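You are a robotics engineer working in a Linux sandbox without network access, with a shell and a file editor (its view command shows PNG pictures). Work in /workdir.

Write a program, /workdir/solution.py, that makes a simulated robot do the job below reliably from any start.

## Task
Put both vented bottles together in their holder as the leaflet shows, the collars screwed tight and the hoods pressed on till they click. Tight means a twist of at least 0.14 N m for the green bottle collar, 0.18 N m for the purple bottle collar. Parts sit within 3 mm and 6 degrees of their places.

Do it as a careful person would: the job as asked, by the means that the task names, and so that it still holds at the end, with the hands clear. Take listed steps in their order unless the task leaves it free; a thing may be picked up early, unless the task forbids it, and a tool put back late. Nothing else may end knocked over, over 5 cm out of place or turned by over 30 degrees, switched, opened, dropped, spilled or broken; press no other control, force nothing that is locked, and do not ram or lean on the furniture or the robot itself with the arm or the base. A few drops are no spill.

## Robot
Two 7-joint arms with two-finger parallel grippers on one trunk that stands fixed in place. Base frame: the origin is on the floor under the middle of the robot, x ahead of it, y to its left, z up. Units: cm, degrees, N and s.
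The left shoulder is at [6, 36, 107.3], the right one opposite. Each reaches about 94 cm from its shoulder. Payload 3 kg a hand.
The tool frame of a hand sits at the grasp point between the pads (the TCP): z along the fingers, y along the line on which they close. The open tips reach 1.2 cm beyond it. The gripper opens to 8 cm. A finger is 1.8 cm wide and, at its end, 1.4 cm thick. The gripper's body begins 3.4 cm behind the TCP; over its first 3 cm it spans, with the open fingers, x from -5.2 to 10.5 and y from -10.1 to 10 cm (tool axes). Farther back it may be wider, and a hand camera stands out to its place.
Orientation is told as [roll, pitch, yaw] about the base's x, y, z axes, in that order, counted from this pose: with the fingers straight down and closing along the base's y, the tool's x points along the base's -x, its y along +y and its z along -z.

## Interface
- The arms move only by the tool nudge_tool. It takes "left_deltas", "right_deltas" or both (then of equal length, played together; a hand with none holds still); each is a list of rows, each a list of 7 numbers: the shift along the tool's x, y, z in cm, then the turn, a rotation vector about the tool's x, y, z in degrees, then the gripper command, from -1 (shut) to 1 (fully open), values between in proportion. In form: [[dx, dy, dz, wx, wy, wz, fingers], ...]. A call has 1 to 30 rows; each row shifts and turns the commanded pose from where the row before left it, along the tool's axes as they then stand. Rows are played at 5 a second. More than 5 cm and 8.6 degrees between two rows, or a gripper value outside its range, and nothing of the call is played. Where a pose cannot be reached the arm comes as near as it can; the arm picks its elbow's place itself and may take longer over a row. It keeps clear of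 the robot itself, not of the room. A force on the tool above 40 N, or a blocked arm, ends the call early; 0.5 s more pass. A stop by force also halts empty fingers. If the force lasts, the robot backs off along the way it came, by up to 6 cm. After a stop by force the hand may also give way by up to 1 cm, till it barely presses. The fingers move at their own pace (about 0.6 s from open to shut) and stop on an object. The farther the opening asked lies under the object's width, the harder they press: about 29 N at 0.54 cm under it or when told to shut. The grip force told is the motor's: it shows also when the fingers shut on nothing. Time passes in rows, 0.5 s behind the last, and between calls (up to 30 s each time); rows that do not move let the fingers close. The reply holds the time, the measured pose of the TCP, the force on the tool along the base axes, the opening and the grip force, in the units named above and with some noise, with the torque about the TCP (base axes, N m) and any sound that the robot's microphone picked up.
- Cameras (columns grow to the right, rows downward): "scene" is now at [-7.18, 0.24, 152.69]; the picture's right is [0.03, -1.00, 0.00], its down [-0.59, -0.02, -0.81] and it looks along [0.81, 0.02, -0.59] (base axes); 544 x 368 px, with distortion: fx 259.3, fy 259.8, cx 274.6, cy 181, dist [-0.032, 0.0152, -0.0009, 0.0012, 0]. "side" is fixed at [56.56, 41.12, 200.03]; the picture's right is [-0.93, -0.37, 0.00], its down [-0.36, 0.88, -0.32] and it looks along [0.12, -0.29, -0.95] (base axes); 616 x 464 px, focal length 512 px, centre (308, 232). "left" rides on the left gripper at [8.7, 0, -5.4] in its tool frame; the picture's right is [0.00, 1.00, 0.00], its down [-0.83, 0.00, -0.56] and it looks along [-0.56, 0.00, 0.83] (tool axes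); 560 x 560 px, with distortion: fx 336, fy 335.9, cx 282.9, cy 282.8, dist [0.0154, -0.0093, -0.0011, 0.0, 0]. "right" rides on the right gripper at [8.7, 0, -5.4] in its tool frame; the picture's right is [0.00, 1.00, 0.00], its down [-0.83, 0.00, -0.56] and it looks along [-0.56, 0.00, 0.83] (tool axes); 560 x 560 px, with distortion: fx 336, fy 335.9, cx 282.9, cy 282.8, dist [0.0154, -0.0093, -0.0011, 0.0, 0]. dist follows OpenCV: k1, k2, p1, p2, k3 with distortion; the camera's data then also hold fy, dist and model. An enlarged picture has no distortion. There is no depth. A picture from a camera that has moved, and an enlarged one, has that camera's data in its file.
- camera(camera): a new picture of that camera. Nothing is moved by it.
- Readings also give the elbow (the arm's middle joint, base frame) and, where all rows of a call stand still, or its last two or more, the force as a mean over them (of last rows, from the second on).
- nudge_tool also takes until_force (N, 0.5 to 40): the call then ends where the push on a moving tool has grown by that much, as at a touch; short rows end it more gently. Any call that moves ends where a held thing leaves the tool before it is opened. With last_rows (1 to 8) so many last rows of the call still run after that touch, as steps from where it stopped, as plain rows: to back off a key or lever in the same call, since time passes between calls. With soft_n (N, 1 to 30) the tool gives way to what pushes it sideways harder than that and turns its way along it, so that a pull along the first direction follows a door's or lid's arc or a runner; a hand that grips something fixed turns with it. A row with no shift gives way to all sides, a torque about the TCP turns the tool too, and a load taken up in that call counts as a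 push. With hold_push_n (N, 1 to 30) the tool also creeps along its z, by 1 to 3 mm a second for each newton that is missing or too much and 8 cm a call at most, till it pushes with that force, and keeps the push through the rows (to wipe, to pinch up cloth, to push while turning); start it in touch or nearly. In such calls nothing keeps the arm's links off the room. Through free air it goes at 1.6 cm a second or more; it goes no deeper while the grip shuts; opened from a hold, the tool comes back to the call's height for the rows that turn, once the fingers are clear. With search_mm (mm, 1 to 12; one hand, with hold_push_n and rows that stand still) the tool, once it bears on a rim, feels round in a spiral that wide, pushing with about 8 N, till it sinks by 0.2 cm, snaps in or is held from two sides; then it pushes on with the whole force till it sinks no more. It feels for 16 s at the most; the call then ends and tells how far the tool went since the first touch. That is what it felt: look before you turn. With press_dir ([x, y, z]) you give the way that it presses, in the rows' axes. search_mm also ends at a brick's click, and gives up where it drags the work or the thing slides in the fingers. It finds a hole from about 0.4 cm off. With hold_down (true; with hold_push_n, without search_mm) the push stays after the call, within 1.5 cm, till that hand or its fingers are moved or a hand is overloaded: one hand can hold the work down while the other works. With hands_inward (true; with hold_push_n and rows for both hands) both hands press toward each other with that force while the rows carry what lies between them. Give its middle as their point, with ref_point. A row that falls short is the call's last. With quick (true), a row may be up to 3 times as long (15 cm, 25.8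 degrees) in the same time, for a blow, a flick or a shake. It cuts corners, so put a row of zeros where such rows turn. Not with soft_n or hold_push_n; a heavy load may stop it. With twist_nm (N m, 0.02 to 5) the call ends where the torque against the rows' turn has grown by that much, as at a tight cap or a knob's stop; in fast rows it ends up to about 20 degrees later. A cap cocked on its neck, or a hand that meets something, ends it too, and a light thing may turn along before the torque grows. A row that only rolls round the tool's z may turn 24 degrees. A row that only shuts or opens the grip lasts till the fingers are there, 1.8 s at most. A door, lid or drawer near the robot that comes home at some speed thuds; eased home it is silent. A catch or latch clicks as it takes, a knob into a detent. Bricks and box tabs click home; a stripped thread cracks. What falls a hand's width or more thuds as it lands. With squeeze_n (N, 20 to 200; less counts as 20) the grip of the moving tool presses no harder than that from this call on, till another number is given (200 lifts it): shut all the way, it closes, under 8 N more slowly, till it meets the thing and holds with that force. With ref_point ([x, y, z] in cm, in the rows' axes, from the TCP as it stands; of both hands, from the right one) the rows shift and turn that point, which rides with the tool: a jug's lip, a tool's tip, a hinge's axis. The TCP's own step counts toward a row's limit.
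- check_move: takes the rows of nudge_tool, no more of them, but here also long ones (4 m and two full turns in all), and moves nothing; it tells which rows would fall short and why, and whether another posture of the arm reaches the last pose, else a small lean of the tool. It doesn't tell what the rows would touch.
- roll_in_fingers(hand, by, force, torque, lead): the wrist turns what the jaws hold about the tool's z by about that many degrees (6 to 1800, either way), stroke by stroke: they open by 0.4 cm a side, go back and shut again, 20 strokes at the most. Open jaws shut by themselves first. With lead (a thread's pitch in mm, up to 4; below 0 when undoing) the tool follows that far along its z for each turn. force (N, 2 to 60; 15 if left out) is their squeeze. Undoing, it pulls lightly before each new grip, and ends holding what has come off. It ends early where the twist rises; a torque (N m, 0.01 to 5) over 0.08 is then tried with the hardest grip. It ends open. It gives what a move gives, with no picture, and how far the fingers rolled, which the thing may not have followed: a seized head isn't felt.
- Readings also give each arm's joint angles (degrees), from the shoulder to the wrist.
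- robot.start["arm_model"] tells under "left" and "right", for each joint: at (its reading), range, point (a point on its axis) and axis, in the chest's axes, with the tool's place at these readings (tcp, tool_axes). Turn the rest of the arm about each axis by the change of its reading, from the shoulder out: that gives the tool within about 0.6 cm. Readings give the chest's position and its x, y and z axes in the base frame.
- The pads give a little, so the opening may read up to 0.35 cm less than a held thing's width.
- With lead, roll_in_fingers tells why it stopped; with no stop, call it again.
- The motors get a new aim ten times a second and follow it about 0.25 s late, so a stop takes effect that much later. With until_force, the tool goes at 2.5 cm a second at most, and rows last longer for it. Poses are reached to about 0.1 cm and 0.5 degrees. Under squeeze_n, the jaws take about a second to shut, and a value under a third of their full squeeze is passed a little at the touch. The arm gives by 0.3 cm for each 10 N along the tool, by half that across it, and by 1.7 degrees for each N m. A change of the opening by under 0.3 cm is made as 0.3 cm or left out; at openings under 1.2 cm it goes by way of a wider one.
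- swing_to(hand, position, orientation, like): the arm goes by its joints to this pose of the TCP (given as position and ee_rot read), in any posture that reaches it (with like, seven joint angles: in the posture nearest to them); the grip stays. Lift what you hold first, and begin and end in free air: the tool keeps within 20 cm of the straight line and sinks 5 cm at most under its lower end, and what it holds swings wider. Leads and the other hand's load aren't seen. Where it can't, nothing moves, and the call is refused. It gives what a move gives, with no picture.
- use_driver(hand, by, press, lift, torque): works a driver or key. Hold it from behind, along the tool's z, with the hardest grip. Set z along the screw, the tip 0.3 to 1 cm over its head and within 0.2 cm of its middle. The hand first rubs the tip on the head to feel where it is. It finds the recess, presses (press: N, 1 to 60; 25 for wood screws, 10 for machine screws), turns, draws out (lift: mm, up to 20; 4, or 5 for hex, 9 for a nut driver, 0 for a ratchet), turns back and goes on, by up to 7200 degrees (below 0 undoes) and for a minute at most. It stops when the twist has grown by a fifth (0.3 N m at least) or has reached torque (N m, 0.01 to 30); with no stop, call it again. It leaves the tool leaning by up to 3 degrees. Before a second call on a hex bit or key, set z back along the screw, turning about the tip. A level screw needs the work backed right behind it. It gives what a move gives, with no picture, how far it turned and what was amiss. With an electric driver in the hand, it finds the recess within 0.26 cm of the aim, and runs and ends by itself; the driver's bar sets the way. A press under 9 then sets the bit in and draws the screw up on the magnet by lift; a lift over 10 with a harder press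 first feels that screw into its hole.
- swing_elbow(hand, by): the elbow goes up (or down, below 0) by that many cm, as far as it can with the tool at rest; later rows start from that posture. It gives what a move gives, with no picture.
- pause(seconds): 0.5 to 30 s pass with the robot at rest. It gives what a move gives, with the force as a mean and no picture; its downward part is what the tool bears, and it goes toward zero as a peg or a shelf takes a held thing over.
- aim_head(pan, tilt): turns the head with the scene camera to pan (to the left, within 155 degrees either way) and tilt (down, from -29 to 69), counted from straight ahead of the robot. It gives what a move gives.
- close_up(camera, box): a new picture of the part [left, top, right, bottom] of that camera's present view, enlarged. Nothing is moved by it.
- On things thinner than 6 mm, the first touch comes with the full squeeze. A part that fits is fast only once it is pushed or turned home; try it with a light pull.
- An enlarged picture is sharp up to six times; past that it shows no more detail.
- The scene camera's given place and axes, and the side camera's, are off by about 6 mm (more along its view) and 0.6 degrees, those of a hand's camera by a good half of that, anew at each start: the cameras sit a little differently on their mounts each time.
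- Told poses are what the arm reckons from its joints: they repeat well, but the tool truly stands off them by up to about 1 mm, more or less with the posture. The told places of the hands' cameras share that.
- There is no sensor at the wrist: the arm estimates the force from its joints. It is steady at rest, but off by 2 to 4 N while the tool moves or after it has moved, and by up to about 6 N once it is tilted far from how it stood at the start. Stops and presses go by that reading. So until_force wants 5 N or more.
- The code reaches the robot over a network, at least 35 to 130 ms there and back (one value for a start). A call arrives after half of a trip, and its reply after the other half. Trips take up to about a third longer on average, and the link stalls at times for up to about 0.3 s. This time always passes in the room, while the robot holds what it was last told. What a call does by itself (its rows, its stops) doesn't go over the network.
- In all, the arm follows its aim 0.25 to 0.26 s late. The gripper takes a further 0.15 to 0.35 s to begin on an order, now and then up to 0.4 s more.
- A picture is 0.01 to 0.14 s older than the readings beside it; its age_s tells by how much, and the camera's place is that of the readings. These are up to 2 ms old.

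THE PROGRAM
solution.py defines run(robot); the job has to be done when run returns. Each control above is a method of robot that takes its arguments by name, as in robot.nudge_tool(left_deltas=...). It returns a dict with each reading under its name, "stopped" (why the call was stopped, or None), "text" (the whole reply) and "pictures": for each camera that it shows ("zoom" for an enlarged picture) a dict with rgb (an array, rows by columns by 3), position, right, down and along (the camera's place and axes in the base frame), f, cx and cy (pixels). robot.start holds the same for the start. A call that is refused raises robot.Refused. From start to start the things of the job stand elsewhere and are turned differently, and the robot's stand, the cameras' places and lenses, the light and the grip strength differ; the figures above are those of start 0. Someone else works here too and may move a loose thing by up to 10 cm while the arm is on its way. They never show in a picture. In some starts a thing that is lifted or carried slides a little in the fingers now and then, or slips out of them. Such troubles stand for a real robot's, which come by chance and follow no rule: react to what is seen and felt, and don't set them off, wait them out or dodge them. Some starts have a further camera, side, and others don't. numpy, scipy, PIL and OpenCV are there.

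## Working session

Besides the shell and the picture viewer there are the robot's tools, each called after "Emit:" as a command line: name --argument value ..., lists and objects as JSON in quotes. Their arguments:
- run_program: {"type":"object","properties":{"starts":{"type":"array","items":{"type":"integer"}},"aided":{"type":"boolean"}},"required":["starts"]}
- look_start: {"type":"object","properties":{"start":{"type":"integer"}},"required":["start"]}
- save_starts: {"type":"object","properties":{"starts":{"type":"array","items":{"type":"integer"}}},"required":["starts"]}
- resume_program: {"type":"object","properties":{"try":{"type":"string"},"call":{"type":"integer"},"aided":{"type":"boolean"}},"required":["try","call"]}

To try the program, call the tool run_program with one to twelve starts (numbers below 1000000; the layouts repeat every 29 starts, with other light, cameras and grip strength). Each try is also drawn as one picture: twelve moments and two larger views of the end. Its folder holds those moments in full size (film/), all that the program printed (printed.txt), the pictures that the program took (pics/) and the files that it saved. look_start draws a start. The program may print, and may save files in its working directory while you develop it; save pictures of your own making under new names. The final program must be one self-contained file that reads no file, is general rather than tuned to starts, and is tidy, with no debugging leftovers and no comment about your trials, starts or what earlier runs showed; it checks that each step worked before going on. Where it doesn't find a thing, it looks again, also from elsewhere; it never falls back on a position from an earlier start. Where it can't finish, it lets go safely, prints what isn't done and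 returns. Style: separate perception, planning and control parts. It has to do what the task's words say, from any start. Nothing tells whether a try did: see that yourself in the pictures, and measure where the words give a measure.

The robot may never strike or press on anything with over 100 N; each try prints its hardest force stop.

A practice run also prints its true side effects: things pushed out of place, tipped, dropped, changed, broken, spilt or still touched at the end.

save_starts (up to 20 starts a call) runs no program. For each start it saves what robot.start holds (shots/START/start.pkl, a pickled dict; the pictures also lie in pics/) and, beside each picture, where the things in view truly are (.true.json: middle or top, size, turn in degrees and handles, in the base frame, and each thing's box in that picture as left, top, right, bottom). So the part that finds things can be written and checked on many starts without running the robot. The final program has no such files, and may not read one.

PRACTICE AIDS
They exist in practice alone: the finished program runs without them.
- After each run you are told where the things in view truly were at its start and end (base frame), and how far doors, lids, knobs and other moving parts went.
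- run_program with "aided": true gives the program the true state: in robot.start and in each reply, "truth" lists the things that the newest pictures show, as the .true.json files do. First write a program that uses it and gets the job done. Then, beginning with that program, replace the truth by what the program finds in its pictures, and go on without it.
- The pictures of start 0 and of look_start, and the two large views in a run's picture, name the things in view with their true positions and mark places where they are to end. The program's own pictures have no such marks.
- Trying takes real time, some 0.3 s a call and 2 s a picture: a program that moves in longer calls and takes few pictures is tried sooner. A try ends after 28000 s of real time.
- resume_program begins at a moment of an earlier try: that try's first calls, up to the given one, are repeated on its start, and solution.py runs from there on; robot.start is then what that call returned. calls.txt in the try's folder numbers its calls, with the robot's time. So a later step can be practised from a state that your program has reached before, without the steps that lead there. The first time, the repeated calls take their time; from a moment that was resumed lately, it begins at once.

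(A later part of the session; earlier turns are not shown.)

```bash
cd /workdir && cat src/d_plan.py
```

```text
# ----------------------------------------------------------------------------
# Planning
# ----------------------------------------------------------------------------

FINGERS_DOWN = np.diag([-1.0, 1.0, -1.0])
CAMERA = np.array([8.7, 0.0, -5.4])
CAMERA_SIGHT = np.array([-0.56, 0.0, 0.83])
YAWS = np.arange(-85, 101, 5)
LEANS = (5, 10, 15, 20, 25, 30, 35)
TURNING_LEANS = (0, 3, 5, 7, 9, 10, 12, 15, 20)
LIFTS = (0.0, 2.2, 3.8)
DRAWS = (0.0, 1.0, 2.0, 3.0, 4.0)
HANDY_YAW = 103
MOST_TURN = 22
ROOM = 1.1
FINGERTIP = np.array([0.7, 0.0, 1.2])
FINGER_BOXES = [((-0.9, 0.9), (0, 1.4), (-0.8, 1.2)), ((-1.1, 1.1), (0.5, 2.8), (-3.4, -1.8))]
HAND_BOXES = [((-1.9, 1.9), (-10.1, 10.1), (-4.4, -3.4)), ((-3.2, 3.2), (-10.2, 10.2), (-9.0, -5.5)),
              ((-5.2, -3.0), (-1.5, 1.5), (-8.2, -4.6)), ((3.0, 9.6), (-1.4, 1.4), (-7.5, -4.8)),
              ((9.6, 10.7), (-1.4, 1.4), (-7.5, -6.6)), ((-4.5, 4.5), (-3.0, 3.0), (-17.0, -10.0))]

Screwing = namedtuple("Screwing", "steady held turner axes angle lift")


def attitude(yaw, lean):
    """Tool axes with the fingers leaning outward by lean, in the direction yaw."""
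    return Rotation.from_euler("yz", [-lean, yaw], degrees=True).as_matrix() @ FINGERS_DOWN


def tool_at(pad, axes):
    """The tool's pose with the middle of its pads at a point."""
    return Body(None, pad - axes @ PAD, axes)


def shifted(pose, shift):
    return Body(pose.shape, pose.place + shift, pose.axes)


def heading(pose):
    """The level direction in which a leaning hand points."""
    return unit(np.cross(pose.axes[:, 1], UP))


def backed(pose, distance):
    return shifted(pose, -distance * heading(pose))


def beside(bottle, height, axes):
    """The pose at which the fingertips just reach round a bottle at this height."""
    return backed(Body(None, [*bottle.at(height - bottle.place[2])[:2], height], axes), 0.8)


def stepped(poses, step):
    """The straight ways between poses, cut into steps of at most this length and 8 degrees."""
    way = [poses[0]]
    for first, last in pairwise(poses):
        shift, turn = last.place - first.place, Rotation.from_matrix(first.axes.T @ last.axes).as_rotvec()
        count = int(max(np.linalg.norm(shift) / step, np.degrees(np.linalg.norm(turn)) / 8)) + 1
        way += [Body(None, first.place + share * shift, first.axes @ turned(share * turn))
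                for share in np.arange(1, count + 1) / count]
    return way


def rows_along(poses):
    """The shifts and turns, in the tool's axes, that lead from each pose to the next."""
    return [[*((last.place - first.place) @ first.axes),
             *Rotation.from_matrix(first.axes.T @ last.axes).as_rotvec(degrees=True)] for first, last in pairwise(poses)]


def way_back(way, pose, goal):
    """The way back out from a pose on a way in to a goal."""
    gone = np.linalg.norm(pose.place - goal.place)
    return [passed for passed in way[:0:-1] if np.linalg.norm(passed.place - goal.place) > gone] + [way[0]]


def raised_to(pose, height):
    return shifted(pose, max(height - pose.place[2], 0) * UP)


def box_points(x, y, z, step=1.2):
    """Points over a box."""
    axes = [np.linspace(low, high, 2 + int((high - low) / step)) for low, high in (x, y, z)]
    points = np.stack(np.meshgrid(*axes), -1).reshape(-1, 3)
    return points[np.any((points == points.min(0)) | (points == points.max(0)), 1)]


def hand_boxes(opening):
    """The boxes that hold the fingers and the rest of the hand, as ranges along the tool's axes."""
    fingers = [(x, tuple(sorted(side * (opening / 2 + edge) for edge in y)), z)
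               for x, y, z in FINGER_BOXES for side in (1, -1)]
    return fingers + HAND_BOXES


def hand_points(opening):
    """Points over the hand, in tool axes."""
    return np.vstack([box_points(*box, step=1.8 if box[2][0] < -4 else 0.8) for box in hand_boxes(opening)])


def hand_distances(points, pose, opening):
    """How far points lie from a hand at this pose."""
    local = pose.local(points)
    ranges = np.array(hand_boxes(opening))
    return np.min([np.linalg.norm(local - np.clip(local, *box.T), axis=-1) for box in ranges], 0)


def outside(sideways, above):
    """Distance from a solid, given the distances beyond its side and above its top."""
    return np.hypot(np.maximum(sideways, 0), np.maximum(above, 0)) + np.minimum(np.maximum(sideways, above), 0)


def distances(points, body):
    """How far points lie from a body."""
    local = body.local(points)
    found = []
    for piece in body.shape.pieces:
        if isinstance(piece, Plate):
            beyond = piece.beyond(local)
            found += [outside(np.abs(beyond + 0.25) - 0.3, local[..., 2] - piece.height + 0.1),
                      outside(beyond, local[..., 2] - RACK_FLOOR)]
        else:
            q = local - piece.at
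            found.append(outside(np.hypot(q[..., 0], q[..., 1]) - np.interp(q[..., 2], piece.levels, piece.girths),
                                 np.maximum(q[..., 2] - piece.height, -q[..., 2])))
    return np.min(found, 0)


def spare_reach(shoulder, pose):
    """How much farther the arm could stretch at this pose of the tool."""
    way = pose.place - 20.7 * pose.axis - shoulder
    along = way @ pose.axis
    return 71.9 - np.hypot(along, np.linalg.norm(way - along * pose.axis) - 8.8)


def in_reach(shoulder, pose):
    """The pose, with the fingers leaning away from the shoulder as far as the reach asks."""
    pivot = unit(np.cross(pose.place - shoulder, UP))
    for lean in range(0, 31, 2):
        leaning = pose.swung(turned(np.radians(lean) * pivot), pose.place)
        if spare_reach(shoulder, leaning) > 0.7:
            break
    return leaning


class Planner:
    """Chooses attitudes of the hand that are in reach and clear of the things in the world."""

    def __init__(self, world):
        self.world = world

    def resting_pose(self, arm):
        return Body(None, [48, 38 * arm.sign, self.world.counter + 27], attitude(0, 15))

    def room(self, points, obstacles):
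        """For each set of points, how far it keeps from the counter and the obstacles."""
        return np.min([points[..., 2] - self.world.counter] + [distances(points, body) for body in obstacles], (0, 2))

    def merits(self, arm, poses, opening, obstacles, rise=0.0):
        """How good each pose is, if the hand has to rise this far from it; it can't be used where this is below 0."""
        world = self.world
        points = np.array([pose.world(hand_points(opening)) for pose in poses])
        height, room = points[..., 2] - world.counter, self.room(points, obstacles)
        behind = np.zeros(len(poses))
        for rack in (kit.rack for kit in world.kits if kit.rack is not None):
            local = rack.local(points)
            past = np.where(np.abs(local[..., 0]) < 20, local[..., 1] - 8.5 - height / 2.5, -1)
            behind = np.maximum(behind, past.max(1))
        reach = np.array([spare_reach(arm.shoulder, shifted(pose, rise * UP)) for pose in poses])
        askew = arm.sign * np.array([bearing(heading(pose)) - bearing(pose.place - arm.shoulder) for pose in poses])
        comfort = np.minimum(room, 0.5) * 4 + np.minimum(room, 2.0) + np.minimum(reach, 3.0) / 2 - np.abs(askew) / 100
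        return np.where((room > 0.1) & (reach > 0.7) & (askew < 112), np.maximum(comfort + 3 - behind, 0.01), -1.0)

    def grips(self, arm, part, body, lean, touched):
        """For every yaw, the pose that holds a part standing as body does, and its merit."""
        tip = swing(UP, body.axis)
        poses = [tool_at(body.at(part.hold), tip @ attitude(yaw, lean)) for yaw in YAWS]
        return poses, self.merits(arm, poses, part.width + ROOM, self.world.bodies(*touched), part.clear + 1.0)

    def pick(self, arms, part):
        """The arm and the pose with which to take a part, such that it can also be set in its place."""
        world, best = self.world, (0.0, None, None)
        under = world.stack(part.kit) if world.is_near_seat(part) else []
        for arm in arms:
            for lean in LEANS:
                poses, at_pick = self.grips(arm, part, part.body, lean, [part.body, *under])
                _, at_seat = self.grips(arm, part, world.seat(part), lean, [part.body, *world.stack(part.kit)])
                if min(at_pick.max(), at_seat.max()) > 0:
                    merit = at_pick.max() + at_seat.max() - abs(lean - 20) / 25
                    merit += 3 * (arm.shoulder[1] * (part.body.place[1] - world.holder.place[1]) > 0)
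                    best = max(best, (merit, arm, poses[at_pick.argmax()]), key=first_of)
        if best[1] is None:
            raise Trouble(f"no hand can take the {part.name}")
        return best[1:]

    def put(self, arm, part, goal, touched):
        """The pose that brings a held part to stand as goal does."""
        upright = swing(part.body.axis, goal.axis) @ arm.pose.axes
        facing = bearing(-upright[:, 0])
        poses = [self.bring(arm.pose, part, goal, turned(np.radians(yaw - facing) * goal.axis) @ upright) for yaw in YAWS]
        merits = self.merits(arm, poses, part.width + ROOM, self.world.bodies(part.body, *touched), part.clear)
        if merits.max() < 0:
            raise Trouble(f"the {part.name} can't be set down as it is held")
        return poses[merits.argmax()]

    @staticmethod
    def bring(tool, part, goal, axes):
        """The pose near these axes that brings a held part to stand as goal does."""
        turn = axes @ tool.axes.T
        turn = swing(turn @ part.body.axis, goal.axis) @ turn
        return Body(None, goal.place + turn @ (tool.place - part.body.place), turn @ tool.axes)

    def turning_grips(self, arm, collar, lean, lift):
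        """For every yaw, the pose that holds a collar on its raised bottle, and its merit."""
        kit = collar.kit
        poses = [tool_at(kit.turning_point() + lift * UP, attitude(yaw, lean)) for yaw in YAWS]
        return poses, self.merits(arm, poses, collar.width + ROOM, self.world.bodies(*self.world.stack(kit)), max(2.2 - lift, 0))

    @staticmethod
    def best_stroke(poses, merits):
        """Of the clockwise strokes through these poses, the best one's merit, first pose and angle."""
        best = (0.0, None, 0)
        for first in np.flatnonzero(merits > 0):
            for last in range(max(first - 16, 0), first - 2):
                angle = YAWS[first] - YAWS[last]
                worst = merits[last:first + 1].min()
                if worst > 0 and worst + np.log(angle) > best[0]:
                    best = (worst + np.log(angle), poses[first], angle)
        return best

    def steadying_grips(self, arm, kit, lift):
        """The poses, with their merits, that hold a kit's raised bottle from the front."""
        bottle, stack, grips = kit.bottle.body, self.world.stack(kit), []
        obstacles = self.world.bodies(*stack) + [shifted(body, lift * UP) for body in stack]
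        opening = 2 * (bottle.shape.radius + ROOM)
        height = self.world.counter + min(CUP_FLOOR + lift + bottle.shape.height - 2.9, 9.7)
        for yaw in range(-45, 66, 5):
            if arm.sign * (yaw - bearing(bottle.place - arm.shoulder)) > 57:
                continue
            for lean in (74, 69, 65):
                pose = beside(bottle, height, attitude(yaw, lean))
                merit = self.merits(arm, [backed(pose, back) for back in (0, 3, 6, 9)], opening, obstacles).min()
                if merit > 0:
                    grips.append((merit, pose))
                    break
        return grips

    def ways_in(self, arm, held, opening):
        """The clear ways by which a level hand comes from its resting pose to just before this one."""
        near, hand = shifted(backed(held, 9), 0.7 * UP), hand_points(opening)
        for length, aside in ((18, 40), (18, 60), (18, 20), (18, 0), (12, 60)):
            outer = shifted(near, length * yawed(-aside * arm.sign) @ [-1, 0, 0.05])
            way = [self.resting_pose(arm), outer, near]
            points = np.array([pose.world(hand) for pose in stepped(way, 2.5)])
            if self.room(points, self.world.bodies()).min() > 0.3:
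                yield [*way, backed(held, 5)]

    def screwings(self, arms, collar, lift, failed=()):
        """The new ways, with their merits, in which one hand steadies a bottle while the other turns its collar."""
        kit, hand = collar.kit, hand_points(collar.width + ROOM)
        for steady, turner in (arms, arms[::-1]):
            shunned = [heading(plan.held) for plan in failed if plan.steady is steady and plan.lift == lift]
            holds = [(merit, held) for merit, held in self.steadying_grips(steady, kit, lift)
                     if all(angle_between(heading(held), way) > 7 for way in shunned)]
            for lean in TURNING_LEANS:
                poses, merits = self.turning_grips(turner, collar, lean, lift)
                points = np.array([pose.world(hand) for pose in poses])[merits > 0]
                for held_merit, held in holds if len(points) else ():
                    room = np.zeros(len(poses))
                    room[merits > 0] = hand_distances(points, held, 2 * kit.bottle.shape.radius).min(1)
                    merit, first, angle = self.best_stroke(poses, (room > 0.5) * (merits + 3 * np.minimum(room, 1.2)))
                    if merit > 0:
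                        yield merit + held_merit, Screwing(steady, held, turner, first.axes, angle, lift)

    def screwing(self, arms, collar, failed):
        """The best way to tighten a collar; its bottle is raised in the cup only if the hands have no room otherwise."""
        for lift in LIFTS:
            if options := list(self.screwings(arms, collar, lift, failed)):
                return max(options, key=first_of)[1]
        if failed:
            return failed[0]
        raise Trouble(f"the hands have no room to tighten the {collar.name}")

    def leaves_room(self, arms, holder):
        """Whether, with the holder there or a little farther off, the short bottle could be tightened as it stands."""
        future = World()
        future.counter, future.holder = self.world.counter, shifted(holder, 0.6 * AHEAD)
        while not (part := future.next_part()).placed:
            part.body, part.placed = future.seat(part), True
        return any(Planner(future).screwings(arms, part, 0.0))

    def holder_place(self, arms):
        """Where the holder should stand: where it is, or drawn a little nearer with its narrow cup leading."""
        holder, others = self.world.holder, self.world.bodies(self.world.holder)
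        yaw = bearing(holder.axes[:, 0])
        axes = yawed(np.clip(np.sign(yaw) * HANDY_YAW - yaw, -MOST_TURN, MOST_TURN)) @ holder.axes
        rim = HOLDER.pieces[0].hulls()[0]
        nearer = [Body(HOLDER, holder.place - draw * AHEAD, axes) for draw in DRAWS]
        places = [holder] + [place for place in nearer if all(distances(place.world(rim), body).min() > 0.6 for body in others)]
        return next((place for place in places if self.leaves_room(arms, place)), places[-1])

    def cup_grip(self, arms, goal):
        """The arm and the pose with which to take the holder by its narrow cup and set it as goal stands."""
        holder, options = self.world.holder, []
        obstacles = self.world.bodies()
        for arm in arms:
            for lean in LEANS:
                poses = [tool_at(holder.world(CUP_HOLD), attitude(yaw, lean)) for yaw in YAWS]
                at_goal = [pose.carried(holder, goal) for pose in poses]
                merits = np.minimum(self.merits(arm, poses, CUP_WIDTH + ROOM, obstacles, 4.0),
                                    self.merits(arm, at_goal, CUP_WIDTH + ROOM, self.world.bodies(holder), 4.0))
                if merits.max() > 0:
                    options.append((merits.max() - abs(lean - 15) / 25 + arm.working, arm, poses[merits.argmax()]))
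        if not options:
            raise Trouble("no hand can take the holder")
        return max(options, key=first_of)[1:]

    def pressing(self, arms, hood):
        """The arm and the pose at which its shut fingertips touch the top of a hood."""
        top, options = hood.body.at(hood.shape.height), []
        obstacles = self.world.bodies(*self.world.stack(hood.kit))
        for arm in arms:
            for lean in LEANS:
                poses = [Body(None, top - axes @ FINGERTIP, axes) for axes in (attitude(yaw, lean) for yaw in YAWS)]
                merits = self.merits(arm, [shifted(pose, -UP) for pose in poses], 0.0, obstacles)
                if merits.max() > 0:
                    options.append((merits.max() - lean / 15 + 2 * arm.working, arm, poses[merits.argmax()]))
        if not options:
            raise Trouble(f"no hand can press the {hood.name}")
        return max(options, key=first_of)[1:]

    def viewpoint(self, arm, target, yaw, lean, distance, lowest):
        """A pose in reach, no lower than lowest, from which the hand's camera faces a point."""
        for more in range(0, 40, 5):
            axes = attitude(yaw, lean + more)
            sight = axes @ CAMERA_SIGHT
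            place = target - distance * sight - axes @ CAMERA
            pose = raised_to(Body(None, place, axes), lowest)
            if spare_reach(arm.shoulder, pose) > 1.5:
                return pose
        raise Trouble("a place to look from is out of reach")
```

```bash
cd /workdir && sed -n 1,300p src/e_act.py
```

```text
# ----------------------------------------------------------------------------
# Control
# ----------------------------------------------------------------------------

MOST_TRIES = 6
LONGEST_THREAD = 900
TEAT_SQUASH = 0.895
GENTLE, FIRM = 22, 40


def proves(twists, least, noise):
    """Whether the latest of these noisy readings show a twist of at least this much."""
    return any(np.mean(twists[-count:]) > least + noise / count ** 0.5 for count in range(1, len(twists) + 1))


class Link:
    """The robot's latest readings and the clicks that it has heard."""

    def __init__(self, robot):
        self.robot, self.readings, self.clicks = robot, robot.start, 0

    def nudge(self, **arguments):
        try:
            self.readings = self.robot.nudge_tool(**arguments)
        except self.robot.Refused as refusal:
            raise Trouble(f"a move was refused: {refusal}") from refusal
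        self.clicks += any(line.startswith("heard") and "snap" in line for line in self.readings["text"].splitlines())
        return self.readings


class Arm:
    """One arm with its gripper and camera."""

    def __init__(self, link, side):
        self.link, self.side = link, side
        self.sign = 1 if side == "left" else -1
        start = link.readings
        self.mount = Mount(start["pictures"][side])
        chest = np.array(start["chest axes"], float).T
        self.shoulder = np.array(start["chest position"]) + chest @ start["arm_model"][side]["point"][0]
        self.fingers = 1.0
        self.load = None
        self.working = self.calibrated = False

    def reading(self, name):
        return np.array(self.link.readings[f"{self.side}_{name}"], float)

    @property
    def pose(self):
        axes = Rotation.from_euler("xyz", self.reading("ee_rot"), degrees=True).as_matrix() @ FINGERS_DOWN
        return Body(None, self.reading("position"), axes)

    @property
    def opening(self):
        return float(self.reading("grip_width"))

    def play(self, rows, **options):
        """Plays rows of shift and turn with the fingers as they are; returns why it stopped, if it did."""
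        before = self.pose
        rows = [[*map(float, row), self.fingers] for row in rows]
        reply = self.link.nudge(**{f"{self.side}_deltas": rows}, **options)
        if self.load is not None:
            self.load.body = self.load.body.carried(before, self.pose)
        if "out of reach" in reply["text"]:
            raise Trouble("a pose was out of reach")
        return reply["stopped"]

    def can_follow(self, poses):
        """Whether the arm can go through the poses, with the other arm where it is."""
        rows = [[*map(float, row), self.fingers] for row in rows_along([self.pose, *poses])]
        return "fall short" not in self.link.robot.check_move(**{f"{self.side}_deltas": rows})["text"]

    def move(self, *poses, step=4.0, **options):
        """Goes through the poses in straight lines, leaning on the way as its reach asks; returns why it stopped."""
        way = [self.pose, *(in_reach(self.shoulder, pose) for pose in poses[:-1]), poses[-1]]
        rows = rows_along(stepped(way, step))
        for first in range(0, len(rows), 30):
            stopped = self.play(rows[first:first + 30], **options)
            if stopped:
                return stopped
        return None

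    def go(self, *poses, within=0.3, **options):
        """Goes through the poses and ends within this distance of the last."""
        goal = poses[-1]
        for _ in range(5):
            stopped = self.move(*poses, **options)
            self.check_load()
            if stopped and "held thing" not in stopped:
                raise Trouble(f"the {self.side} hand met something")
            now = self.pose
            askew = Rotation.from_matrix(now.axes.T @ goal.axes).magnitude()
            if max(np.linalg.norm(now.place - goal.place), 8 * askew) < within:
                return
            poses = [raised_to(goal, now.place[2]), goal] if stopped else [goal]
        if np.linalg.norm(now.place - goal.place) > within + 0.3:
            raise Trouble(f"the {self.side} hand does not get there")

    def rest(self):
        self.play(np.zeros((2, 6)))

    def holds(self, part):
        return self.reading("gripper_force") > 0.9 and 0.5 * part.width < self.opening < part.width + 0.4

    def check_load(self):
        part = self.load
        if part is not None and not self.holds(part):
            self.rest()
            if not self.holds(part):
                self.load = None
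                raise Trouble(f"the {part.name} slipped out of the fingers")

    def open_to(self, width, **options):
        self.fingers = float(np.clip(width / 4 - 1, -1, 1))
        self.play(np.zeros((1, 6)), **options)

    def pinch(self, width):
        """Shuts the fingers on a soft thing to this width and waits till they hold it steadily."""
        self.open_to(width, squeeze_n=200)
        calm = 0
        for _ in range(12):
            self.rest()
            calm = calm + 1 if abs(self.opening - width) < 0.15 and self.reading("gripper_force") < 8 else 0
            if calm == 2:
                return
        raise Trouble(f"the {self.side} fingers do not come to rest")

    def turn(self, angle, sink=0.0, **options):
        """Turns clockwise about the upright through the pads while sinking; returns by how much it turned."""
        first, count = self.pose, int(angle / 5) + 1
        down = -UP @ first.axes / count
        self.play([[*(down * sink), *(down * angle)]] * count + [np.zeros(6)] * 2, ref_point=PAD.tolist(), **options)
        return bearing(heading(first)) - bearing(heading(self.pose))

    def twist(self, point):
        """The torque on the tool about the upright through a point."""
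        lever = (self.pose.place - point) / 100
        return self.reading("ft_torque")[2] + np.cross(lever, self.reading("wrist_force"))[2]

    def look(self):
        picture = self.link.robot.camera(camera=self.side)["pictures"][self.side]
        return View(picture, self.mount, (self.pose, self.opening))


class Job:
    """Carries out the leaflet's steps."""

    def __init__(self, robot):
        self.world = World()
        self.planner = Planner(self.world)
        self.link = Link(robot)
        self.arms = [Arm(self.link, "left"), Arm(self.link, "right")]
        self.holder_tries = 2

    # Getting about

    def travel_height(self, arm):
        """The tool's height at which it and its load pass over everything."""
        if arm.load is None:
            return self.world.top() + 2.8
        hangs = max(arm.pose.place[2] - arm.load.body.place[2], 1.3)
        return self.world.top(arm.load.body) + 2.0 + hangs

    def pass_over(self, arm, pose, **options):
        """Goes up and over everything to a pose, or to above it if it is low."""
        height = self.travel_height(arm)
        arm.go(raised_to(arm.pose, height), in_reach(arm.shoulder, raised_to(pose, height)), **options)

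    def travel(self, arm, pose, **options):
        """Passes over to a pose once the other arm has made way."""
        for other in self.arms:
            if other is not arm and other.working:
                self.park(other)
        arm.working = True
        self.pass_over(arm, pose, **options)

    def park(self, arm):
        self.pass_over(arm, self.planner.resting_pose(arm), within=1.0)
        arm.working = False

    def look_from(self, arm, target, yaw, lean, distance):
        pose = self.planner.viewpoint(arm, np.array(target, float), yaw, lean, distance, self.travel_height(arm))
        self.travel(arm, pose, within=0.2)
        return arm.look()

    # Finding things

    def survey(self, arm):
        """Finds the things on one side, and how that hand's camera sits."""
        world = self.world
        for y in (24, 34, 14):
            views = [self.look_from(arm, (73, y * arm.sign, world.counter + 5), 0, 0, 34)]
            near = [part for part in world.find_loose(views) if part.body.place[1] * arm.sign > 0]
            marks = [part.body for part in near if part.kind in ("teat", "collar", "hood")]
            if len(marks) > 1:
                break
        else:
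            raise Trouble(f"too few parts show on the {arm.side}")
        middle = np.mean([body.place for body in marks], 0) + 4 * UP
        for yaw, lean in ((-55, 5), (-15, 28), (45, 15), (10, -12)):
            views.append(self.look_from(arm, middle, yaw * arm.sign, lean, 31))
        world.counter += calibrate(marks, views, world.bodies(*marks)).moved[-1]
        arm.calibrated = True
        for part in near:
            part.sureness = GOOD
        for part in world.find_loose(views):
            if part.kind == "vent" and part.body.place[1] * arm.sign > 0:
                world.find_rack(part.kit, views)
        world.find_holder(views)

    def search(self, name, near, found):
        """Looks near a body and then across the counter till found(views) holds; returns those views."""
        first = 0 if near is None else near.place[1]
        for y in (first, *sorted((-36, -12, 12, 36), key=lambda y: abs(y - first))):
            arm = max(self.arms, key=lambda arm: (arm.load is not None, abs(y) < 9 and arm.working, arm.sign * y))
            if arm.sign * y > -15:
                spot = (76, y, self.world.counter + 4)
                views = [self.look_from(arm, spot, yaw * arm.sign, lean, 32) for yaw, lean in ((15, 10), (-25, 5))]
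                if found(views):
                    return views
        raise Trouble(f"the {name} is not to be found")

    def find_holder(self):
        """Looks for the holder; returns the views that show it."""
        world = self.world

        def found(views):
            return world.holder is not None and world.see_holder(views[-1], SURE) or world.find_holder(views)

        return self.search("holder", world.holder, found)

    def find_part(self, part):
        """Looks for a loose part, and anew at the things round it."""
        world = self.world

        def found(views):
            world.find_rack(part.kit, views)
            world.find_loose(views)
            return part.body is not None

        self.search(part.name, part.kit.rack, found)

    def take_stock(self):
        """Sees again where the holder is, what tops each stack and whether the part at work is on one."""
        world = self.world
        at_work, views = world.next_part(), self.find_holder()
        for kit in world.kits:
            world.square_up(kit)
            for part in reversed(kit.parts):
                if part.placed or part is at_work:
                    if any(world.see_seated(part, view, FAINT if part.placed else GOOD) for view in views):
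                        break
                    part.mislay()

    # Taking and setting down

    def take(self, part):
        """Grips a part where it stands and lifts it; returns the arm."""
        world = self.world
        arm, pose = self.planner.pick(self.arms, part)
        back = -0.4 * max(self.travel_height(arm) - pose.place[2] - 8, 0) * unit(-pose.axes[:, 0] * [1, 1, 0])
        arm.fingers = min((part.width + ROOM) / 4 - 1, 1)
        self.travel(arm, shifted(pose, back), within=0.2)
        over = part.shape.height - part.hold + 2.5
        for lift in (over, 0.0, 0.0):
            old = part.body
            if not world.see_again(part, arm.look()):
                raise Trouble(f"the {part.name} has been moved")
            pose = tool_at(part.body.at(part.hold), pose.axes)
            if np.linalg.norm(part.body.place - old.place) > 0.5:
                raise Trouble(f"the {part.name} has shifted")
            if np.linalg.norm(arm.pose.place - pose.place) < 0.12:
                break
            goal = shifted(pose, lift * UP)
            arm.go(raised_to(goal, arm.pose.place[2]), goal, within=0.1, step=2.0, until_force=10)
        self.grip(arm, part)
        part.home, part.taken = part.body, arm.pose
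        part.body = Body(part.held_shape, part.body.place, part.body.axes)
        arm.load = part
        arm.go(shifted(arm.pose, (part.clear + 0.8 if part.kind == "vent" else 2.0) * UP), step=1.5)
        return arm

    def grip(self, arm, part):
        if part.kind == "teat":
            arm.pinch(TEAT_SQUASH * part.width)
        else:
            arm.open_to(0, squeeze_n=60 if part.kind == "collar" else 25)
        if not arm.holds(part):
            raise Trouble(f"the fingers did not shut on the {part.name}")

    def let_go(self, arm, part):
        arm.load = None
        arm.open_to(part.width + ROOM)
        part.body = part.body.reshaped(part.shape)

    def lower(self, arm, pose):
        """Goes straight down to a pose and a little past it till the load bears; returns how far short it ends."""
        for force in (6, 9):
            stopped = arm.move(shifted(pose, -0.25 * UP), step=0.3, until_force=force)
            short = arm.pose.place[2] - pose.place[2]
```

```bash
cd /workdir && sed -n 300,600p src/e_act.py
```

```text
            short = arm.pose.place[2] - pose.place[2]
            if not stopped or short < 0.3:
                break
        return short

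    def set_in(self, arm, part):
        """Carries a held part over its place, lines it up by sight and sets it in."""
        world, planner = self.world, self.planner
        hover = (part.clear + 1.0) * UP
        pose = None
        for _ in range(7):
            if pose is None:
                pose, tried_at = planner.put(arm, part, world.seat(part), world.stack(part.kit)), None
                self.travel(arm, shifted(pose, hover), within=0.2)
            view = arm.look()
            if not world.see_held(part, view):
                raise Trouble(f"the {part.name} does not show in the hand")
            seen = world.see_seat(part, view)
            if part.needs_fastening and tried_at is not None:
                if not seen or np.linalg.norm(world.seat(part).place - tried_at) > 0.6:
                    # The part has caught on its bottle and lifted it.
                    self.lower(arm, pose)
                    world.square_up(part.kit)
                    return
            if not seen:
                self.find_holder()
                pose = None
                continue
            pose = planner.bring(arm.pose, part, world.seat(part), pose.axes)
            goal = shifted(pose, hover)
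            if np.linalg.norm(arm.pose.place - goal.place) > 0.5:
                arm.go(raised_to(goal, arm.pose.place[2]), goal, within=0.1, step=2.0)
            elif self.seats(arm, part, pose):
                return
            else:
                tried_at = world.seat(part).place
                arm.go(goal, within=0.1, step=1.5)
        raise Trouble(f"the {part.name} does not go in")

    def seats(self, arm, part, pose):
        """Lowers a held part to the pose that seats it; tells whether it got there, if only by sliding in the fingers."""
        near = shifted(pose, min(part.clear + 0.4, 3.3 if part.kind == "bottle" else 1.7) * UP)
        arm.go(raised_to(near, arm.pose.place[2]), within=0.1)
        short = np.inf if arm.move(near, step=1.0, until_force=8) else self.lower(arm, pose)
        return short < 0.4 or self.world.see_held(part, arm.look()) and self.world.sits(part)

    def check_seated(self, arm, part):
        """Backs off from a part that has been let go and sees that it sits in its place."""
        arm.go(shifted(arm.pose, 3.0 * UP), within=0.2, step=2.0)
        if not (self.world.see_seated(part, arm.look()) and part.placed):
            raise Trouble(f"the {part.name} does not sit in its place")

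    def place(self, part):
        """Takes a part, sets it in its place and sees that it sits there."""
        if part.body is None:
            self.find_part(part)
        part.turned = 0.0
        arm = self.take(part)
        clicks = self.link.clicks
        self.set_in(arm, part)
        self.let_go(arm, part)
        part.fastened = part.kind == "hood" and self.link.clicks > clicks
        self.check_seated(arm, part)

    def put_back(self, arm):
        """Sets what a hand holds down where it came from."""
        part = arm.load
        pose = in_reach(arm.shoulder, self.planner.bring(arm.pose, part, part.home, part.taken.axes))
        self.travel(arm, shifted(pose, (part.clear + 1.0) * UP), within=0.1)
        arm.move(shifted(pose, UP), step=1.0, until_force=8)
        self.lower(arm, shifted(pose, -0.5 * UP))
        self.let_go(arm, part)

    def draw_holder_near(self):
        """Moves the empty holder a few centimetres if it stands too far off for both hands to work on a bottle."""
        world = self.world
        goal = self.planner.holder_place(self.arms)
        if goal is world.holder:
            return
        arm, pose = self.planner.cup_grip(self.arms, goal)
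        arm.fingers = (CUP_WIDTH + ROOM) / 4 - 1
        self.travel(arm, pose, within=0.2)
        for lift in (3.5, 0.0):
            old = world.holder
            if not world.see_holder(arm.look()) or np.linalg.norm(world.holder.place - old.place) > 0.5:
                raise Trouble("the holder has been moved")
            pose, goal = pose.carried(old, world.holder), goal.carried(old, world.holder)
            over = shifted(pose, lift * UP)
            arm.go(raised_to(over, arm.pose.place[2]), over, within=0.1, step=2.0, until_force=10)
        arm.open_to(0, squeeze_n=FIRM)
        if abs(arm.opening - CUP_WIDTH) > 0.5:
            raise Trouble("the fingers did not shut on the holder")
        self.holder_tries = 0
        pose = arm.pose.carried(world.holder, goal)
        arm.go(shifted(arm.pose, 0.3 * UP), shifted(pose, 0.3 * UP), within=0.15, step=0.5, until_force=10)
        self.lower(arm, shifted(pose, 0.2 * UP))
        world.move_holder(goal)
        arm.open_to(CUP_WIDTH + ROOM)
        arm.go(shifted(pose, 5 * UP), step=2.0)
        if not world.see_holder(arm.look(), SURE):
            self.find_holder()

    # Screwing and pressing

    def press_home(self, hood):
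        """Presses on a hood with the shut fingertips till it clicks."""
        arm, pose = self.planner.pressing(self.arms, hood)
        self.travel(arm, pose, within=0.2)
        arm.open_to(0, squeeze_n=20)
        arm.go(shifted(pose, 0.5 * UP), within=0.1, step=1.5, until_force=10)
        clicks, idle = self.link.clicks, arm.reading("wrist_force")[2]
        for _ in range(12):
            arm.play([[*(-0.25 * UP @ arm.pose.axes), 0, 0, 0]])
            if self.link.clicks > clicks or arm.reading("wrist_force")[2] - idle > 31:
                break
        hood.fastened = self.link.clicks > clicks
        arm.go(shifted(pose, 1.0 * UP), step=1.0)
        arm.open_to(hood.width + ROOM)
        self.check_seated(arm, hood)
        if not hood.fastened:
            hood.placed = False
            raise Trouble(f"the {hood.name} has not clicked")

    def centre_on(self, arm, collar, axes, lift):
        """Lines up the open hand by sight with a collar on its bottle, this high above the grip."""
        for _ in range(2):
            if not self.world.see_collar(collar, arm.look()):
                raise Trouble(f"the {collar.name} is not where it was")
            goal = tool_at(collar.kit.turning_point() + lift * UP, axes)
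            if np.linalg.norm(arm.pose.place - goal.place) > 0.1:
                arm.go(raised_to(goal, arm.pose.place[2]), goal, within=0.1, step=1.5, until_force=10)

    def set_back(self, arm, height):
        """Lowers a raised bottle into its cup till the tool is at this height, feeling for the cup if it lands on the rim."""
        for _ in range(3):
            if self.lower(arm, shifted(arm.pose, (height - arm.pose.place[2]) * UP)) < 1.0:
                return
            arm.play(np.zeros((2, 6)), hold_push_n=8, search_mm=8, press_dir=(-UP @ arm.pose.axes).tolist())

    @contextmanager
    def raising(self, plan, collar):
        """The turning hand holds a bottle raised by its collar; afterwards it sets it down and opens."""
        arm = plan.turner
        lowest = arm.pose.place[2]
        try:
            if plan.lift:
                self.grip(arm, collar)
                arm.go(shifted(arm.pose, plan.lift * UP), within=0.1, step=1.0)
            yield
        finally:
            if plan.lift and arm.holds(collar):
                self.set_back(arm, lowest)
            arm.open_to(collar.width + ROOM)

    @contextmanager
    def steadying(self, plan, bottle):
        """The steadying hand comes in from the front and holds a bottle; afterwards it leaves the same way."""
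        arm, held = plan.steady, beside(bottle.body, plan.held.place[2], plan.held.axes)
        wide = 2 * (bottle.shape.radius + ROOM)
        ways = list(self.planner.ways_in(arm, held, wide))
        way = next((way for way in ways if arm.can_follow([*way, held])), None)
        if way is None:
            raise Trouble(f"the {arm.side} hand finds no way to the {bottle.name}")
        try:
            arm.fingers = wide / 4 - 1
            arm.go(*way, within=0.2)
            arm.go(held, within=0.1, step=1.5, until_force=8)
            arm.open_to(0, squeeze_n=FIRM)
            if abs(arm.opening - 2 * bottle.shape.radius) > 0.6:
                raise Trouble(f"the fingers did not shut on the {bottle.name}")
            yield
        finally:
            arm.open_to(wide)
            exits = [way_back(other, arm.pose, held) for other in (way, *ways)]
            arm.go(*next(filter(arm.can_follow, exits), exits[0]), within=1.0, step=3.0)

    @staticmethod
    def twist(plan, collar):
        """The twist on a collar: the mean of what both hands feel."""
        point = collar.kit.turning_point()
        return (plan.turner.twist(point) - plan.steady.twist(point)) / 2

    def run_up(self, plan, collar, idle):
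        """Turns a gripped collar on in small steps; returns after how many degrees the twist rose to tight, if it did."""
        twists, noise = [], 0.35 if collar.turned < LONGEST_THREAD else 0.15
        for angle in range(2, plan.angle + 1, 2):
            collar.turned += plan.turner.turn(2)
            twists.append(self.twist(plan, collar) - idle)
            if proves(twists, collar.kit.tight, noise) and collar.turned > THREAD:
                return angle
            if twists[-1] > 0.6:
                break
        return None

    def wind_down(self, plan, collar):
        """Turns a collar down its thread, quickly at first, till it proves tight in three fresh grips running."""
        arm, start = plan.turner, plan.turner.pose
        idle, proofs, most = [], 0, max(collar.turned, LONGEST_THREAD) + 150
        while proofs < 3:
            if collar.turned > most:
                raise Trouble(f"the {collar.name} does not get tight")
            arm.open_to(collar.width + ROOM)
            arm.go(start, within=0.15, step=2.0)
            idle.append(self.twist(plan, collar))
            to_run = THREAD - 15 - collar.turned
            arm.open_to(0, squeeze_n=GENTLE if to_run > 5 else FIRM)
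            if abs(arm.opening - collar.width) > 0.5:
                raise Trouble(f"the fingers did not shut on the {collar.name}")
            if to_run > 5:
                collar.turned += arm.turn(min(plan.angle, to_run), sink=0.15, twist_nm=0.45)
            elif (angle := self.run_up(plan, collar, np.median(idle))) is None:
                proofs = 0
            else:
                proofs = proofs + 1 if angle < 15 else 1

    def screw(self, collar):
        """Screws a collar tight with one hand while the other holds its bottle."""
        kit = collar.kit
        self.world.square_up(kit)
        plan = self.planner.screwing(self.arms, collar, kit.tried)
        kit.tried.append(plan)
        arm = plan.turner
        arm.fingers = (collar.width + ROOM) / 4 - 1
        self.travel(arm, tool_at(kit.turning_point(), plan.axes), within=0.2)
        self.centre_on(arm, collar, plan.axes, 2.2)
        self.centre_on(arm, collar, plan.axes, 0.0)
        with self.raising(plan, collar), self.steadying(plan, kit.bottle):
            self.wind_down(plan, collar)
            collar.fastened = True
        self.check_seated(arm, collar)

    # The whole job

    def free(self, arm):
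        """Empties a hand and raises it."""
        if arm.load is not None:
            self.put_back(arm)
        elif arm.reading("gripper_force") > 0.9 and arm.opening > 0.5:
            arm.open_to(arm.opening + ROOM)
        self.pass_over(arm, arm.pose)

    def go_on(self, upset):
        """Does the steps that are left; after an upset it first frees the hands and takes stock."""
        for arm in self.arms:
            if arm.working:
                self.free(arm)
        for arm in self.arms:
            if not arm.calibrated:
                self.survey(arm)
        if upset or self.world.holder is None:
            self.take_stock()
        if self.holder_tries:
            self.holder_tries -= 1
            self.draw_holder_near()
            self.holder_tries = 0
        while part := self.world.next_part():
            if not part.placed:
                self.place(part)
            elif part.kind == "collar":
                self.screw(part)
            else:
                self.press_home(part)

    def work(self):
        """Goes on till all is done or one part has given too much trouble."""
        troubles = Counter()
        while max(troubles.values(), default=0) < MOST_TRIES:
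            try:
                return self.go_on(upset=bool(troubles))
            except Trouble as trouble:
                print("Trouble:", trouble)
                troubles[self.world.next_part()] += 1

    def stand_back(self):
        """Lets go of anything still held, once that rests on something, and clears the hands away."""
        for arm in sorted(self.arms, key=lambda arm: not arm.working):
            with suppress(Trouble):
                self.free(arm)
            with suppress(Trouble):
                if arm.load is not None:
                    self.lower(arm, shifted(arm.pose, (self.world.counter + 1.5 - arm.pose.place[2]) * UP))
                    self.let_go(arm, arm.load)
                self.park(arm)


def run(robot):
    job = Job(robot)
    job.work()
    job.stand_back()
    undone = [part.name for part in job.world.parts if not part.done]
    print("Not done: " + ", ".join(undone) if undone else "Both bottles are together.")
```

```bash
cd /workdir && cat dev/lib.py dev/tail.py dev/x23.py dev/resume.py; sed -n 1,60p dev/t26.py; ls runs | tail -20
```

```text
import sys, glob, os
sys.path.insert(0, '/workdir/dev')
from data import *
for f in sorted(glob.glob('/workdir/src/[a-d]_*.py')): exec(compile(open(f).read(), f, 'exec'))
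np.set_printoptions(precision=2, suppress=True, linewidth=170)
def draw(view, outlines, k=2, box=None):
    im = cv2.resize(view.rgb, None, fx=k, fy=k, interpolation=cv2.INTER_CUBIC)
    for o in outlines:
        for p, b, w in zip(o.pixels(), o.border, o.weights):
            cv2.circle(im, tuple(np.round(((p+0.5)*k-0.5)*8).astype(int)), 8, (255, 0, 0) if b else (255, 255, 0), -1, cv2.LINE_AA, 3)
    cs, _ = cv2.findContours(cv2.resize(view.blind, None, fx=k, fy=k, interpolation=0), cv2.RETR_LIST, cv2.CHAIN_APPROX_SIMPLE)
    cv2.drawContours(im, cs, -1, (0, 255, 255), 1)
    if box is not None: im = im[int(box[1]*k):int(box[3]*k), int(box[0]*k):int(box[2]*k)]
    return im[::-1, ::-1].copy() if view.hand is not None else im
def save(ims, n, size=None, name='s'):
    from sheet import sheet
    cv2.imwrite(f'/workdir/dev/out/{name}.png', sheet(ims, n, size)[:, :, ::-1])
NAMES = {'left': dict(bottle='tall vented bottle', vent='wide vent tube', teat='wide latex teat', collar='green bottle collar', hood='green teat hood', rack='tall bottle rack'),
         'right': dict(bottle='short vented bottle', vent='narrow vent tube', teat='narrow latex teat', collar='purple bottle collar', hood='purple teat hood', rack='short bottle rack')}
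def true_body(shape, t):
    return Body(shape, [*t['centre'][:2], t['foot_top_z'][0]], yawed(t['yaw']))


# ---- development harness ----
import pickle, time, traceback
np.set_printoptions(precision=2, suppress=True, linewidth=170)
TRUE_NAMES = {'green bottle': 'tall vented bottle', 'green vent': 'wide vent tube', 'green teat': 'wide latex teat', 'green collar': 'green bottle collar', 'green hood': 'green teat hood',
              'purple bottle': 'short vented bottle', 'purple vent': 'narrow vent tube', 'purple teat': 'narrow latex teat', 'purple collar': 'purple bottle collar', 'purple hood': 'purple teat hood'}
DEV = dict(truth={}, n=0, log=open('trace.txt', 'w'), pics=0, job=None, states={})
def trace(*a): print(*a, file=DEV['log'], flush=True)
class Spy:
    def __init__(s, robot): s.r = robot; s.start = robot.start; s.Refused = robot.Refused; s.note(robot.start)
    def note(s, r):
        job = DEV['job']; held = [TRUE_NAMES[a.load.name] for a in job.arms if a.load] if job else []
        for t in r.get('truth') or []:
            old = DEV['truth'].get(t['name']); DEV['truth'][t['name']] = t
            if old and 'tilt' in t and t['name'] != 'carrot chunk' and t['name'] not in held + DEV.get('held', []) and (np.linalg.norm(np.subtract(old['centre'], t['centre'])) > 0.9 or abs(old.get('tilt', 0)-t['tilt']) > 8):
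                print('   TRUTH %d %s %s -> %s tilt %g yaw %g->%g' % (DEV['n'], t['name'], old['centre'], t['centre'], t['tilt'], old.get('yaw', 0), t.get('yaw', 0)))
        if r.get('truth'): DEV['held'] = held
    def __getattr__(s, name):
        def call(**k):
            DEV['n'] += 1
            r = getattr(s.r, name)(**k); s.note(r)
            if name == 'nudge_tool':
                h = 'left' if 'left_deltas' in k else 'right'
                notes = [l[:140] for l in r['text'].split('\n') if l and not l.startswith(('left_', 'right_', 'time_s', 'chest', 'head', 'left joints', 'right joints', 'stopped', 'stops so far'))]
                trace(DEV['n'], h[0], len(k[h+'_deltas']), {a: b for a, b in k.items() if a[-6:] != 'deltas' and a not in ('press_dir', 'ref_point')} or '', r[h+'_position'], np.round(r[h+'_ee_rot']), 'F', r[h+'_wrist_force'], 'Tz', r[h+'_ft_torque'][2], 'w', r[h+'_grip_width'], r[h+'_gripper_force'], 'j', *[int(x) for x in r[h+'_joint angles']], 'STOP '+r['stopped'][:90] if r['stopped'] else '', *notes)
            else: trace(DEV['n'], name, r['text'][:150] if name == 'check_move' else k)
            return r
        return call
def true_err(name, body):
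    t = DEV['truth'].get(TRUE_NAMES.get(name, name))
    if t is None or body is None: return ''
    hgt = max(t['size']) if 'vent' in name or 'bottle' in name[-6:] else t['size'][2]
    return 'err %s tilt %.1f/%g' % (body.at(body.shape.height/2) - t['centre'], body.tilt, t['tilt'])
_best_fit = best_fit
_refit = refit
def refit(*a, **k):
    b, q = _refit(*a, **k); DEV['q'] = q; return b, q
def best_fit(guesses, views, *a, **k):
    b, q = _best_fit(guesses, views, *a, **k); DEV['q'] = q; return b, q
def spy_on(cls, name, show):
    f = getattr(cls, name)
    def g(*a, **k):
        t = time.process_time(); r = f(*a, **k); trace('    ', name, show(r, *a), 'q %.2f' % DEV.get('q', 0), '%.1fs' % (time.process_time()-t)); return r
    setattr(cls, name, g)
for n in ('see_again', 'see_held'): spy_on(World, n, lambda r, w, p, *a: '%s %s %s' % (p.name, r, true_err(p.name, p.body)))
spy_on(World, 'see_collar', lambda r, w, p, *a: '%s %s %s' % (r, true_err(p.name, p.body), yaws(p)))
spy_on(World, 'see_stack', lambda r, w, k, *a: '%s %s' % (r, true_err(k.bottle.name, k.bottle.body)))
for n in ('see_holder', 'find_holder'): spy_on(World, n, lambda r, w, *a: '%s %s' % (r, true_err('twin bottle holder', w.holder)))
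spy_on(World, 'find_standing', lambda r, w, p, *a: '%s %.2f %s' % (p.name, r[1], true_err(p.name, r[0]) if r[1] > 0.3 else ''))
def yaws(p):
    T = DEV['truth']; return 'yaw %g bottle %g z %s' % (T[TRUE_NAMES[p.name]]['yaw'], T[TRUE_NAMES[p.kit.bottle.name]]['yaw'], T[TRUE_NAMES[p.name]]['foot_top_z'][0]) if TRUE_NAMES[p.name] in T else ''
spy_on(World, 'see_seated', lambda r, w, p, *a: '%s %s %s %s' % (p.name, r, true_err(p.name, p.body), yaws(p)))
spy_on(Job, 'lower', lambda r, *a: 'short %.2f' % r)
def seated(r, w, p):
    seat = w.seat(p); return '%s %s %s tilt %.1f' % (p.name, r, (p.body.middle - seat.middle) @ seat.axes, angle_between(p.body.axis, seat.axis))
spy_on(World, 'sits', seated)
_screwing, _proves = Planner.screwing, proves
def screwing(*a):
    plan = _screwing(*a); print('plan', plan.steady.side, '%.0f' % bearing(heading(plan.held)), 'turn %.0f lean %.0f' % (bearing(heading(Body(None, UP, plan.axes))), angle_between(plan.axes[:, 2], -UP)), plan.angle, plan.lift); return plan
Planner.screwing = screwing
def proves(twists, *a):
    print('   twist %d %.2f' % (DEV['job'].world.next_part().turned, twists[-1])); return _proves(twists, *a)
_look = Arm.look
def look(self):
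    v = _look(self); job = DEV['job']; DEV['pics'] += 1
    DEV['states'][DEV['n']] = dict(side=self.side, rgb=cv2.imencode('.png', v.rgb)[1], cam=dict(position=v.told_place, right=v.told_axes[:,0], down=v.told_axes[:,1], along=v.told_axes[:,2], f=v.focal[0], fy=v.focal[1], cx=v.centre[0]+PIXEL_ORIGIN, cy=v.centre[1]+PIXEL_ORIGIN, dist=v.dist),
        hand=(v.hand[0].place, v.hand[0].axes, v.hand[1]), truth=dict(DEV['truth']), state=snapshot(job))
    return v
Arm.look = look
def snapshot(job):
    w = job.world; f = lambda b: None if b is None else (b.place.copy(), b.axes.copy())
    return dict(counter=w.counter, holder=f(w.holder), racks=[f(k.rack) for k in w.kits], parts=[(f(p.body), p.placed, p.body is not None and p.body.shape is not p.shape, p.turned, p.fastened) for p in w.parts],
                arms=[(a.mount.offset.copy(), a.mount.white.copy(), a.fingers, a.load and w.parts.index(a.load)) for a in job.arms])
_init = Job.__init__
def init(self, robot): _init(self, robot); DEV['job'] = self
Job.__init__ = init
_print = print
def print(*a, **k):
    if 'file' not in k: _print('#', *a, file=DEV['log'], flush=True)
    if 'file' in k or not str(a[0]).startswith('  '): _print(*a, **k)
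_run = run
def run(robot):
    t = time.time()
    try: _run(Spy(robot))
    finally:
        pickle.dump(DEV['states'], open('looks.pkl', 'wb')); _print('calls', DEV['n'], 'pics', DEV['pics'], 'real %.0f cpu %.0f' % (time.time()-t, time.process_time()))

def _run(robot):
    job = Job(robot); w = job.world
    for arm in job.arms: job.survey(arm)
    rng = np.random.default_rng(int(abs(robot.start['left_position'][0]*1000 + robot.start['right_position'][1]*777)))
    keep = int(rng.choice([0, 2, 2, 4]))
    order = [p for step in zip(*(k.parts for k in w.kits)) for p in step]
    for i, part in enumerate(order):
        try:
            if i < keep: job.place(part); continue
            arm = job.take(part)
            cup = w.holder.world(part.kit.cup)
            pose = shifted(job.planner.put(arm, part, Body(part.shape, cup + part.seat*UP), w.stack(part.kit)), (part.clear + 1.0)*UP)
            for other in job.arms:
                if other is not arm and other.working: job.park(other)
            h = job.travel_height(arm)
            rows = rows_along(stepped([arm.pose, in_reach(arm.shoulder, raised_to(arm.pose, h)), in_reach(arm.shoulder, raised_to(pose, h))], 4.0))
            k = rng.integers(0, len(rows)); wide = min((part.width + 0.9)/4 - 1, 1)
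            job.link.nudge(**{arm.side + '_deltas': [[*map(float, r), arm.fingers if j < k else wide] for j, r in enumerate(rows)]})
            arm.fingers = wide; arm.load = None; part.body = None
            job.link.readings = robot.pause(seconds=2.0)
            DEV['drops'] = DEV.get('drops', []) + [(part, k, len(rows))]
        except Trouble as t:
            _print('skip', part.name, t)
            for arm in job.arms:
                if arm.working: job.free(arm)
    for y in (-30, -12, 12, 30):
        arm = job.arms[y < 0]
        for yaw, lean in ((15, 10), (-25, 5)): job.look_from(arm, (76, y, w.counter + 4), yaw*arm.sign, lean, 32)
    job.stand_back(); robot.camera(camera='scene')
    for part, k, n in DEV['drops']:
        t = DEV['truth'][TRUE_NAMES[part.name]]
        _print('DROP %-14s %d/%d' % (part.name, k, n), t['centre'], 'tilt', t['tilt'], 'yaw', t['yaw'], t['size'])
"""python dev/resume.py RUN N [python code run before the work]: builds solution.py to go on from look N of RUN."""
import sys, pickle, glob, base64, os
L = pickle.load(open(glob.glob(f'/workdir/runs/{sys.argv[1]}*/looks.pkl')[0], 'rb'))[int(sys.argv[2])]
blob = base64.b64encode(pickle.dumps((L['state'], L['side'], L['hand']))).decode()
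open('/workdir/dev/r.py', 'w').write('''

def _run(robot):
    st, side, hand = pickle.loads(__import__('base64').b64decode(%r))
    r = robot.pause(seconds=0.5)
    grey = dict(rgb=np.full((40, 40, 3), 100) + np.arange(40)[:, None, None])
    robot.start = dict(r, pictures=dict(left=grey, right=grey), arm_model=dict(left=dict(point=[[6, 36, 0]]), right=dict(point=[[6, -36, 0]])))
    job = Job(robot); w = job.world; w.counter = st['counter']
    f = lambda sh, b: None if b is None else Body(sh, *b)
    w.holder = f(HOLDER, st['holder'])
    for k, b in zip(w.kits, st['racks']): k.rack = f(k.rack_shape, b)
    for p, (b, placed, held, seat, *fast) in zip(w.parts, st['parts']):
        p.body = f(p.held_shape if held else p.shape, b); p.placed = placed; p.turned = seat if len(fast) and seat > 30 else 0; p.fastened = bool(fast and fast[0]); p.sureness = 0.6
    for a, s in zip(job.arms, st['arms']):
        a.mount.offset, a.mount.white, a.fingers = s[0].copy(), s[1], s[2]; a.load = None if s[3] is None else w.parts[s[3]]; a.working = a.side == side; a.calibrated = True
    P = {p.name: p for p in w.parts}; L, R = job.arms; arm = job.arms[side == 'right']
    %s
    job.work(); job.stand_back(); _print('undone', [p.name for p in w.parts if not p.done])
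''' % (blob, '\n    '.join(sys.argv[3:])))
os.system('/workdir/dev/mk.sh dev/r.py')
exec(open('/workdir/dev/t14.py').read().split("if __name__")[0])
for a, sg in zip(arms, (1, -1)): a.sign = sg
import pickle, re
def restore(st):
    w = World(); w.counter = st['counter']; f = lambda sh, b: None if b is None else Body(sh, *b)
    w.holder = f(HOLDER, st['holder'])
    for k, b in zip(w.kits, st['racks']): k.rack = f(k.rack_shape, b)
    for p, (b, placed, held, turned_, fast) in zip(w.parts, st['parts']):
        p.body = f(p.held_shape if held else p.shape, b); p.placed = placed; p.turned = turned_; p.fastened = fast
    return w
if __name__ == '__main__':
  for d in sorted(glob.glob('runs/054_*'))[int(sys.argv[1])::2]:
    L = pickle.load(open(d+'/looks.pkl', 'rb'))
    n = next((n for n in sorted(L) if L[n]['state']['parts'][3][1]), None)
    if n is None: continue
    w = restore(L[n]['state']); k = w.kits[0]; P = Planner(w)
    out = '%s foot %.2f holder %.2f counter %.2f tilt %.1f' % (d[-8:], k.bottle.body.place[2]-w.counter, w.holder.place[2]-w.counter, w.counter, k.bottle.body.tilt)
    w.square_up(k); p = P.screwing(arms, k.collar, [])
    first = tool_at(k.turning_point() + p.lift*UP, p.axes)
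    room = [hand_distances(first.swung(yawed(-a), k.turning_point()).world(hand_points(k.collar.width+ROOM)), p.held, 2*k.bottle.shape.radius).min() for a in (0, p.angle/2, p.angle)]
    print(out, 'lift %.1f hold %s %s turn %s %d' % (p.lift, p.steady.side, yl(p.held), yl(first), p.angle), np.round(room, 2), flush=True)
052_start4
053_start3
054_start58
054_start61
054_start65
054_start67
054_start68
054_start87
054_start88
054_start90
054_start91
054_start93
054_start95
054_start99
055_start1
055_start11
055_start2
055_start5
055_start8
055_start9
```

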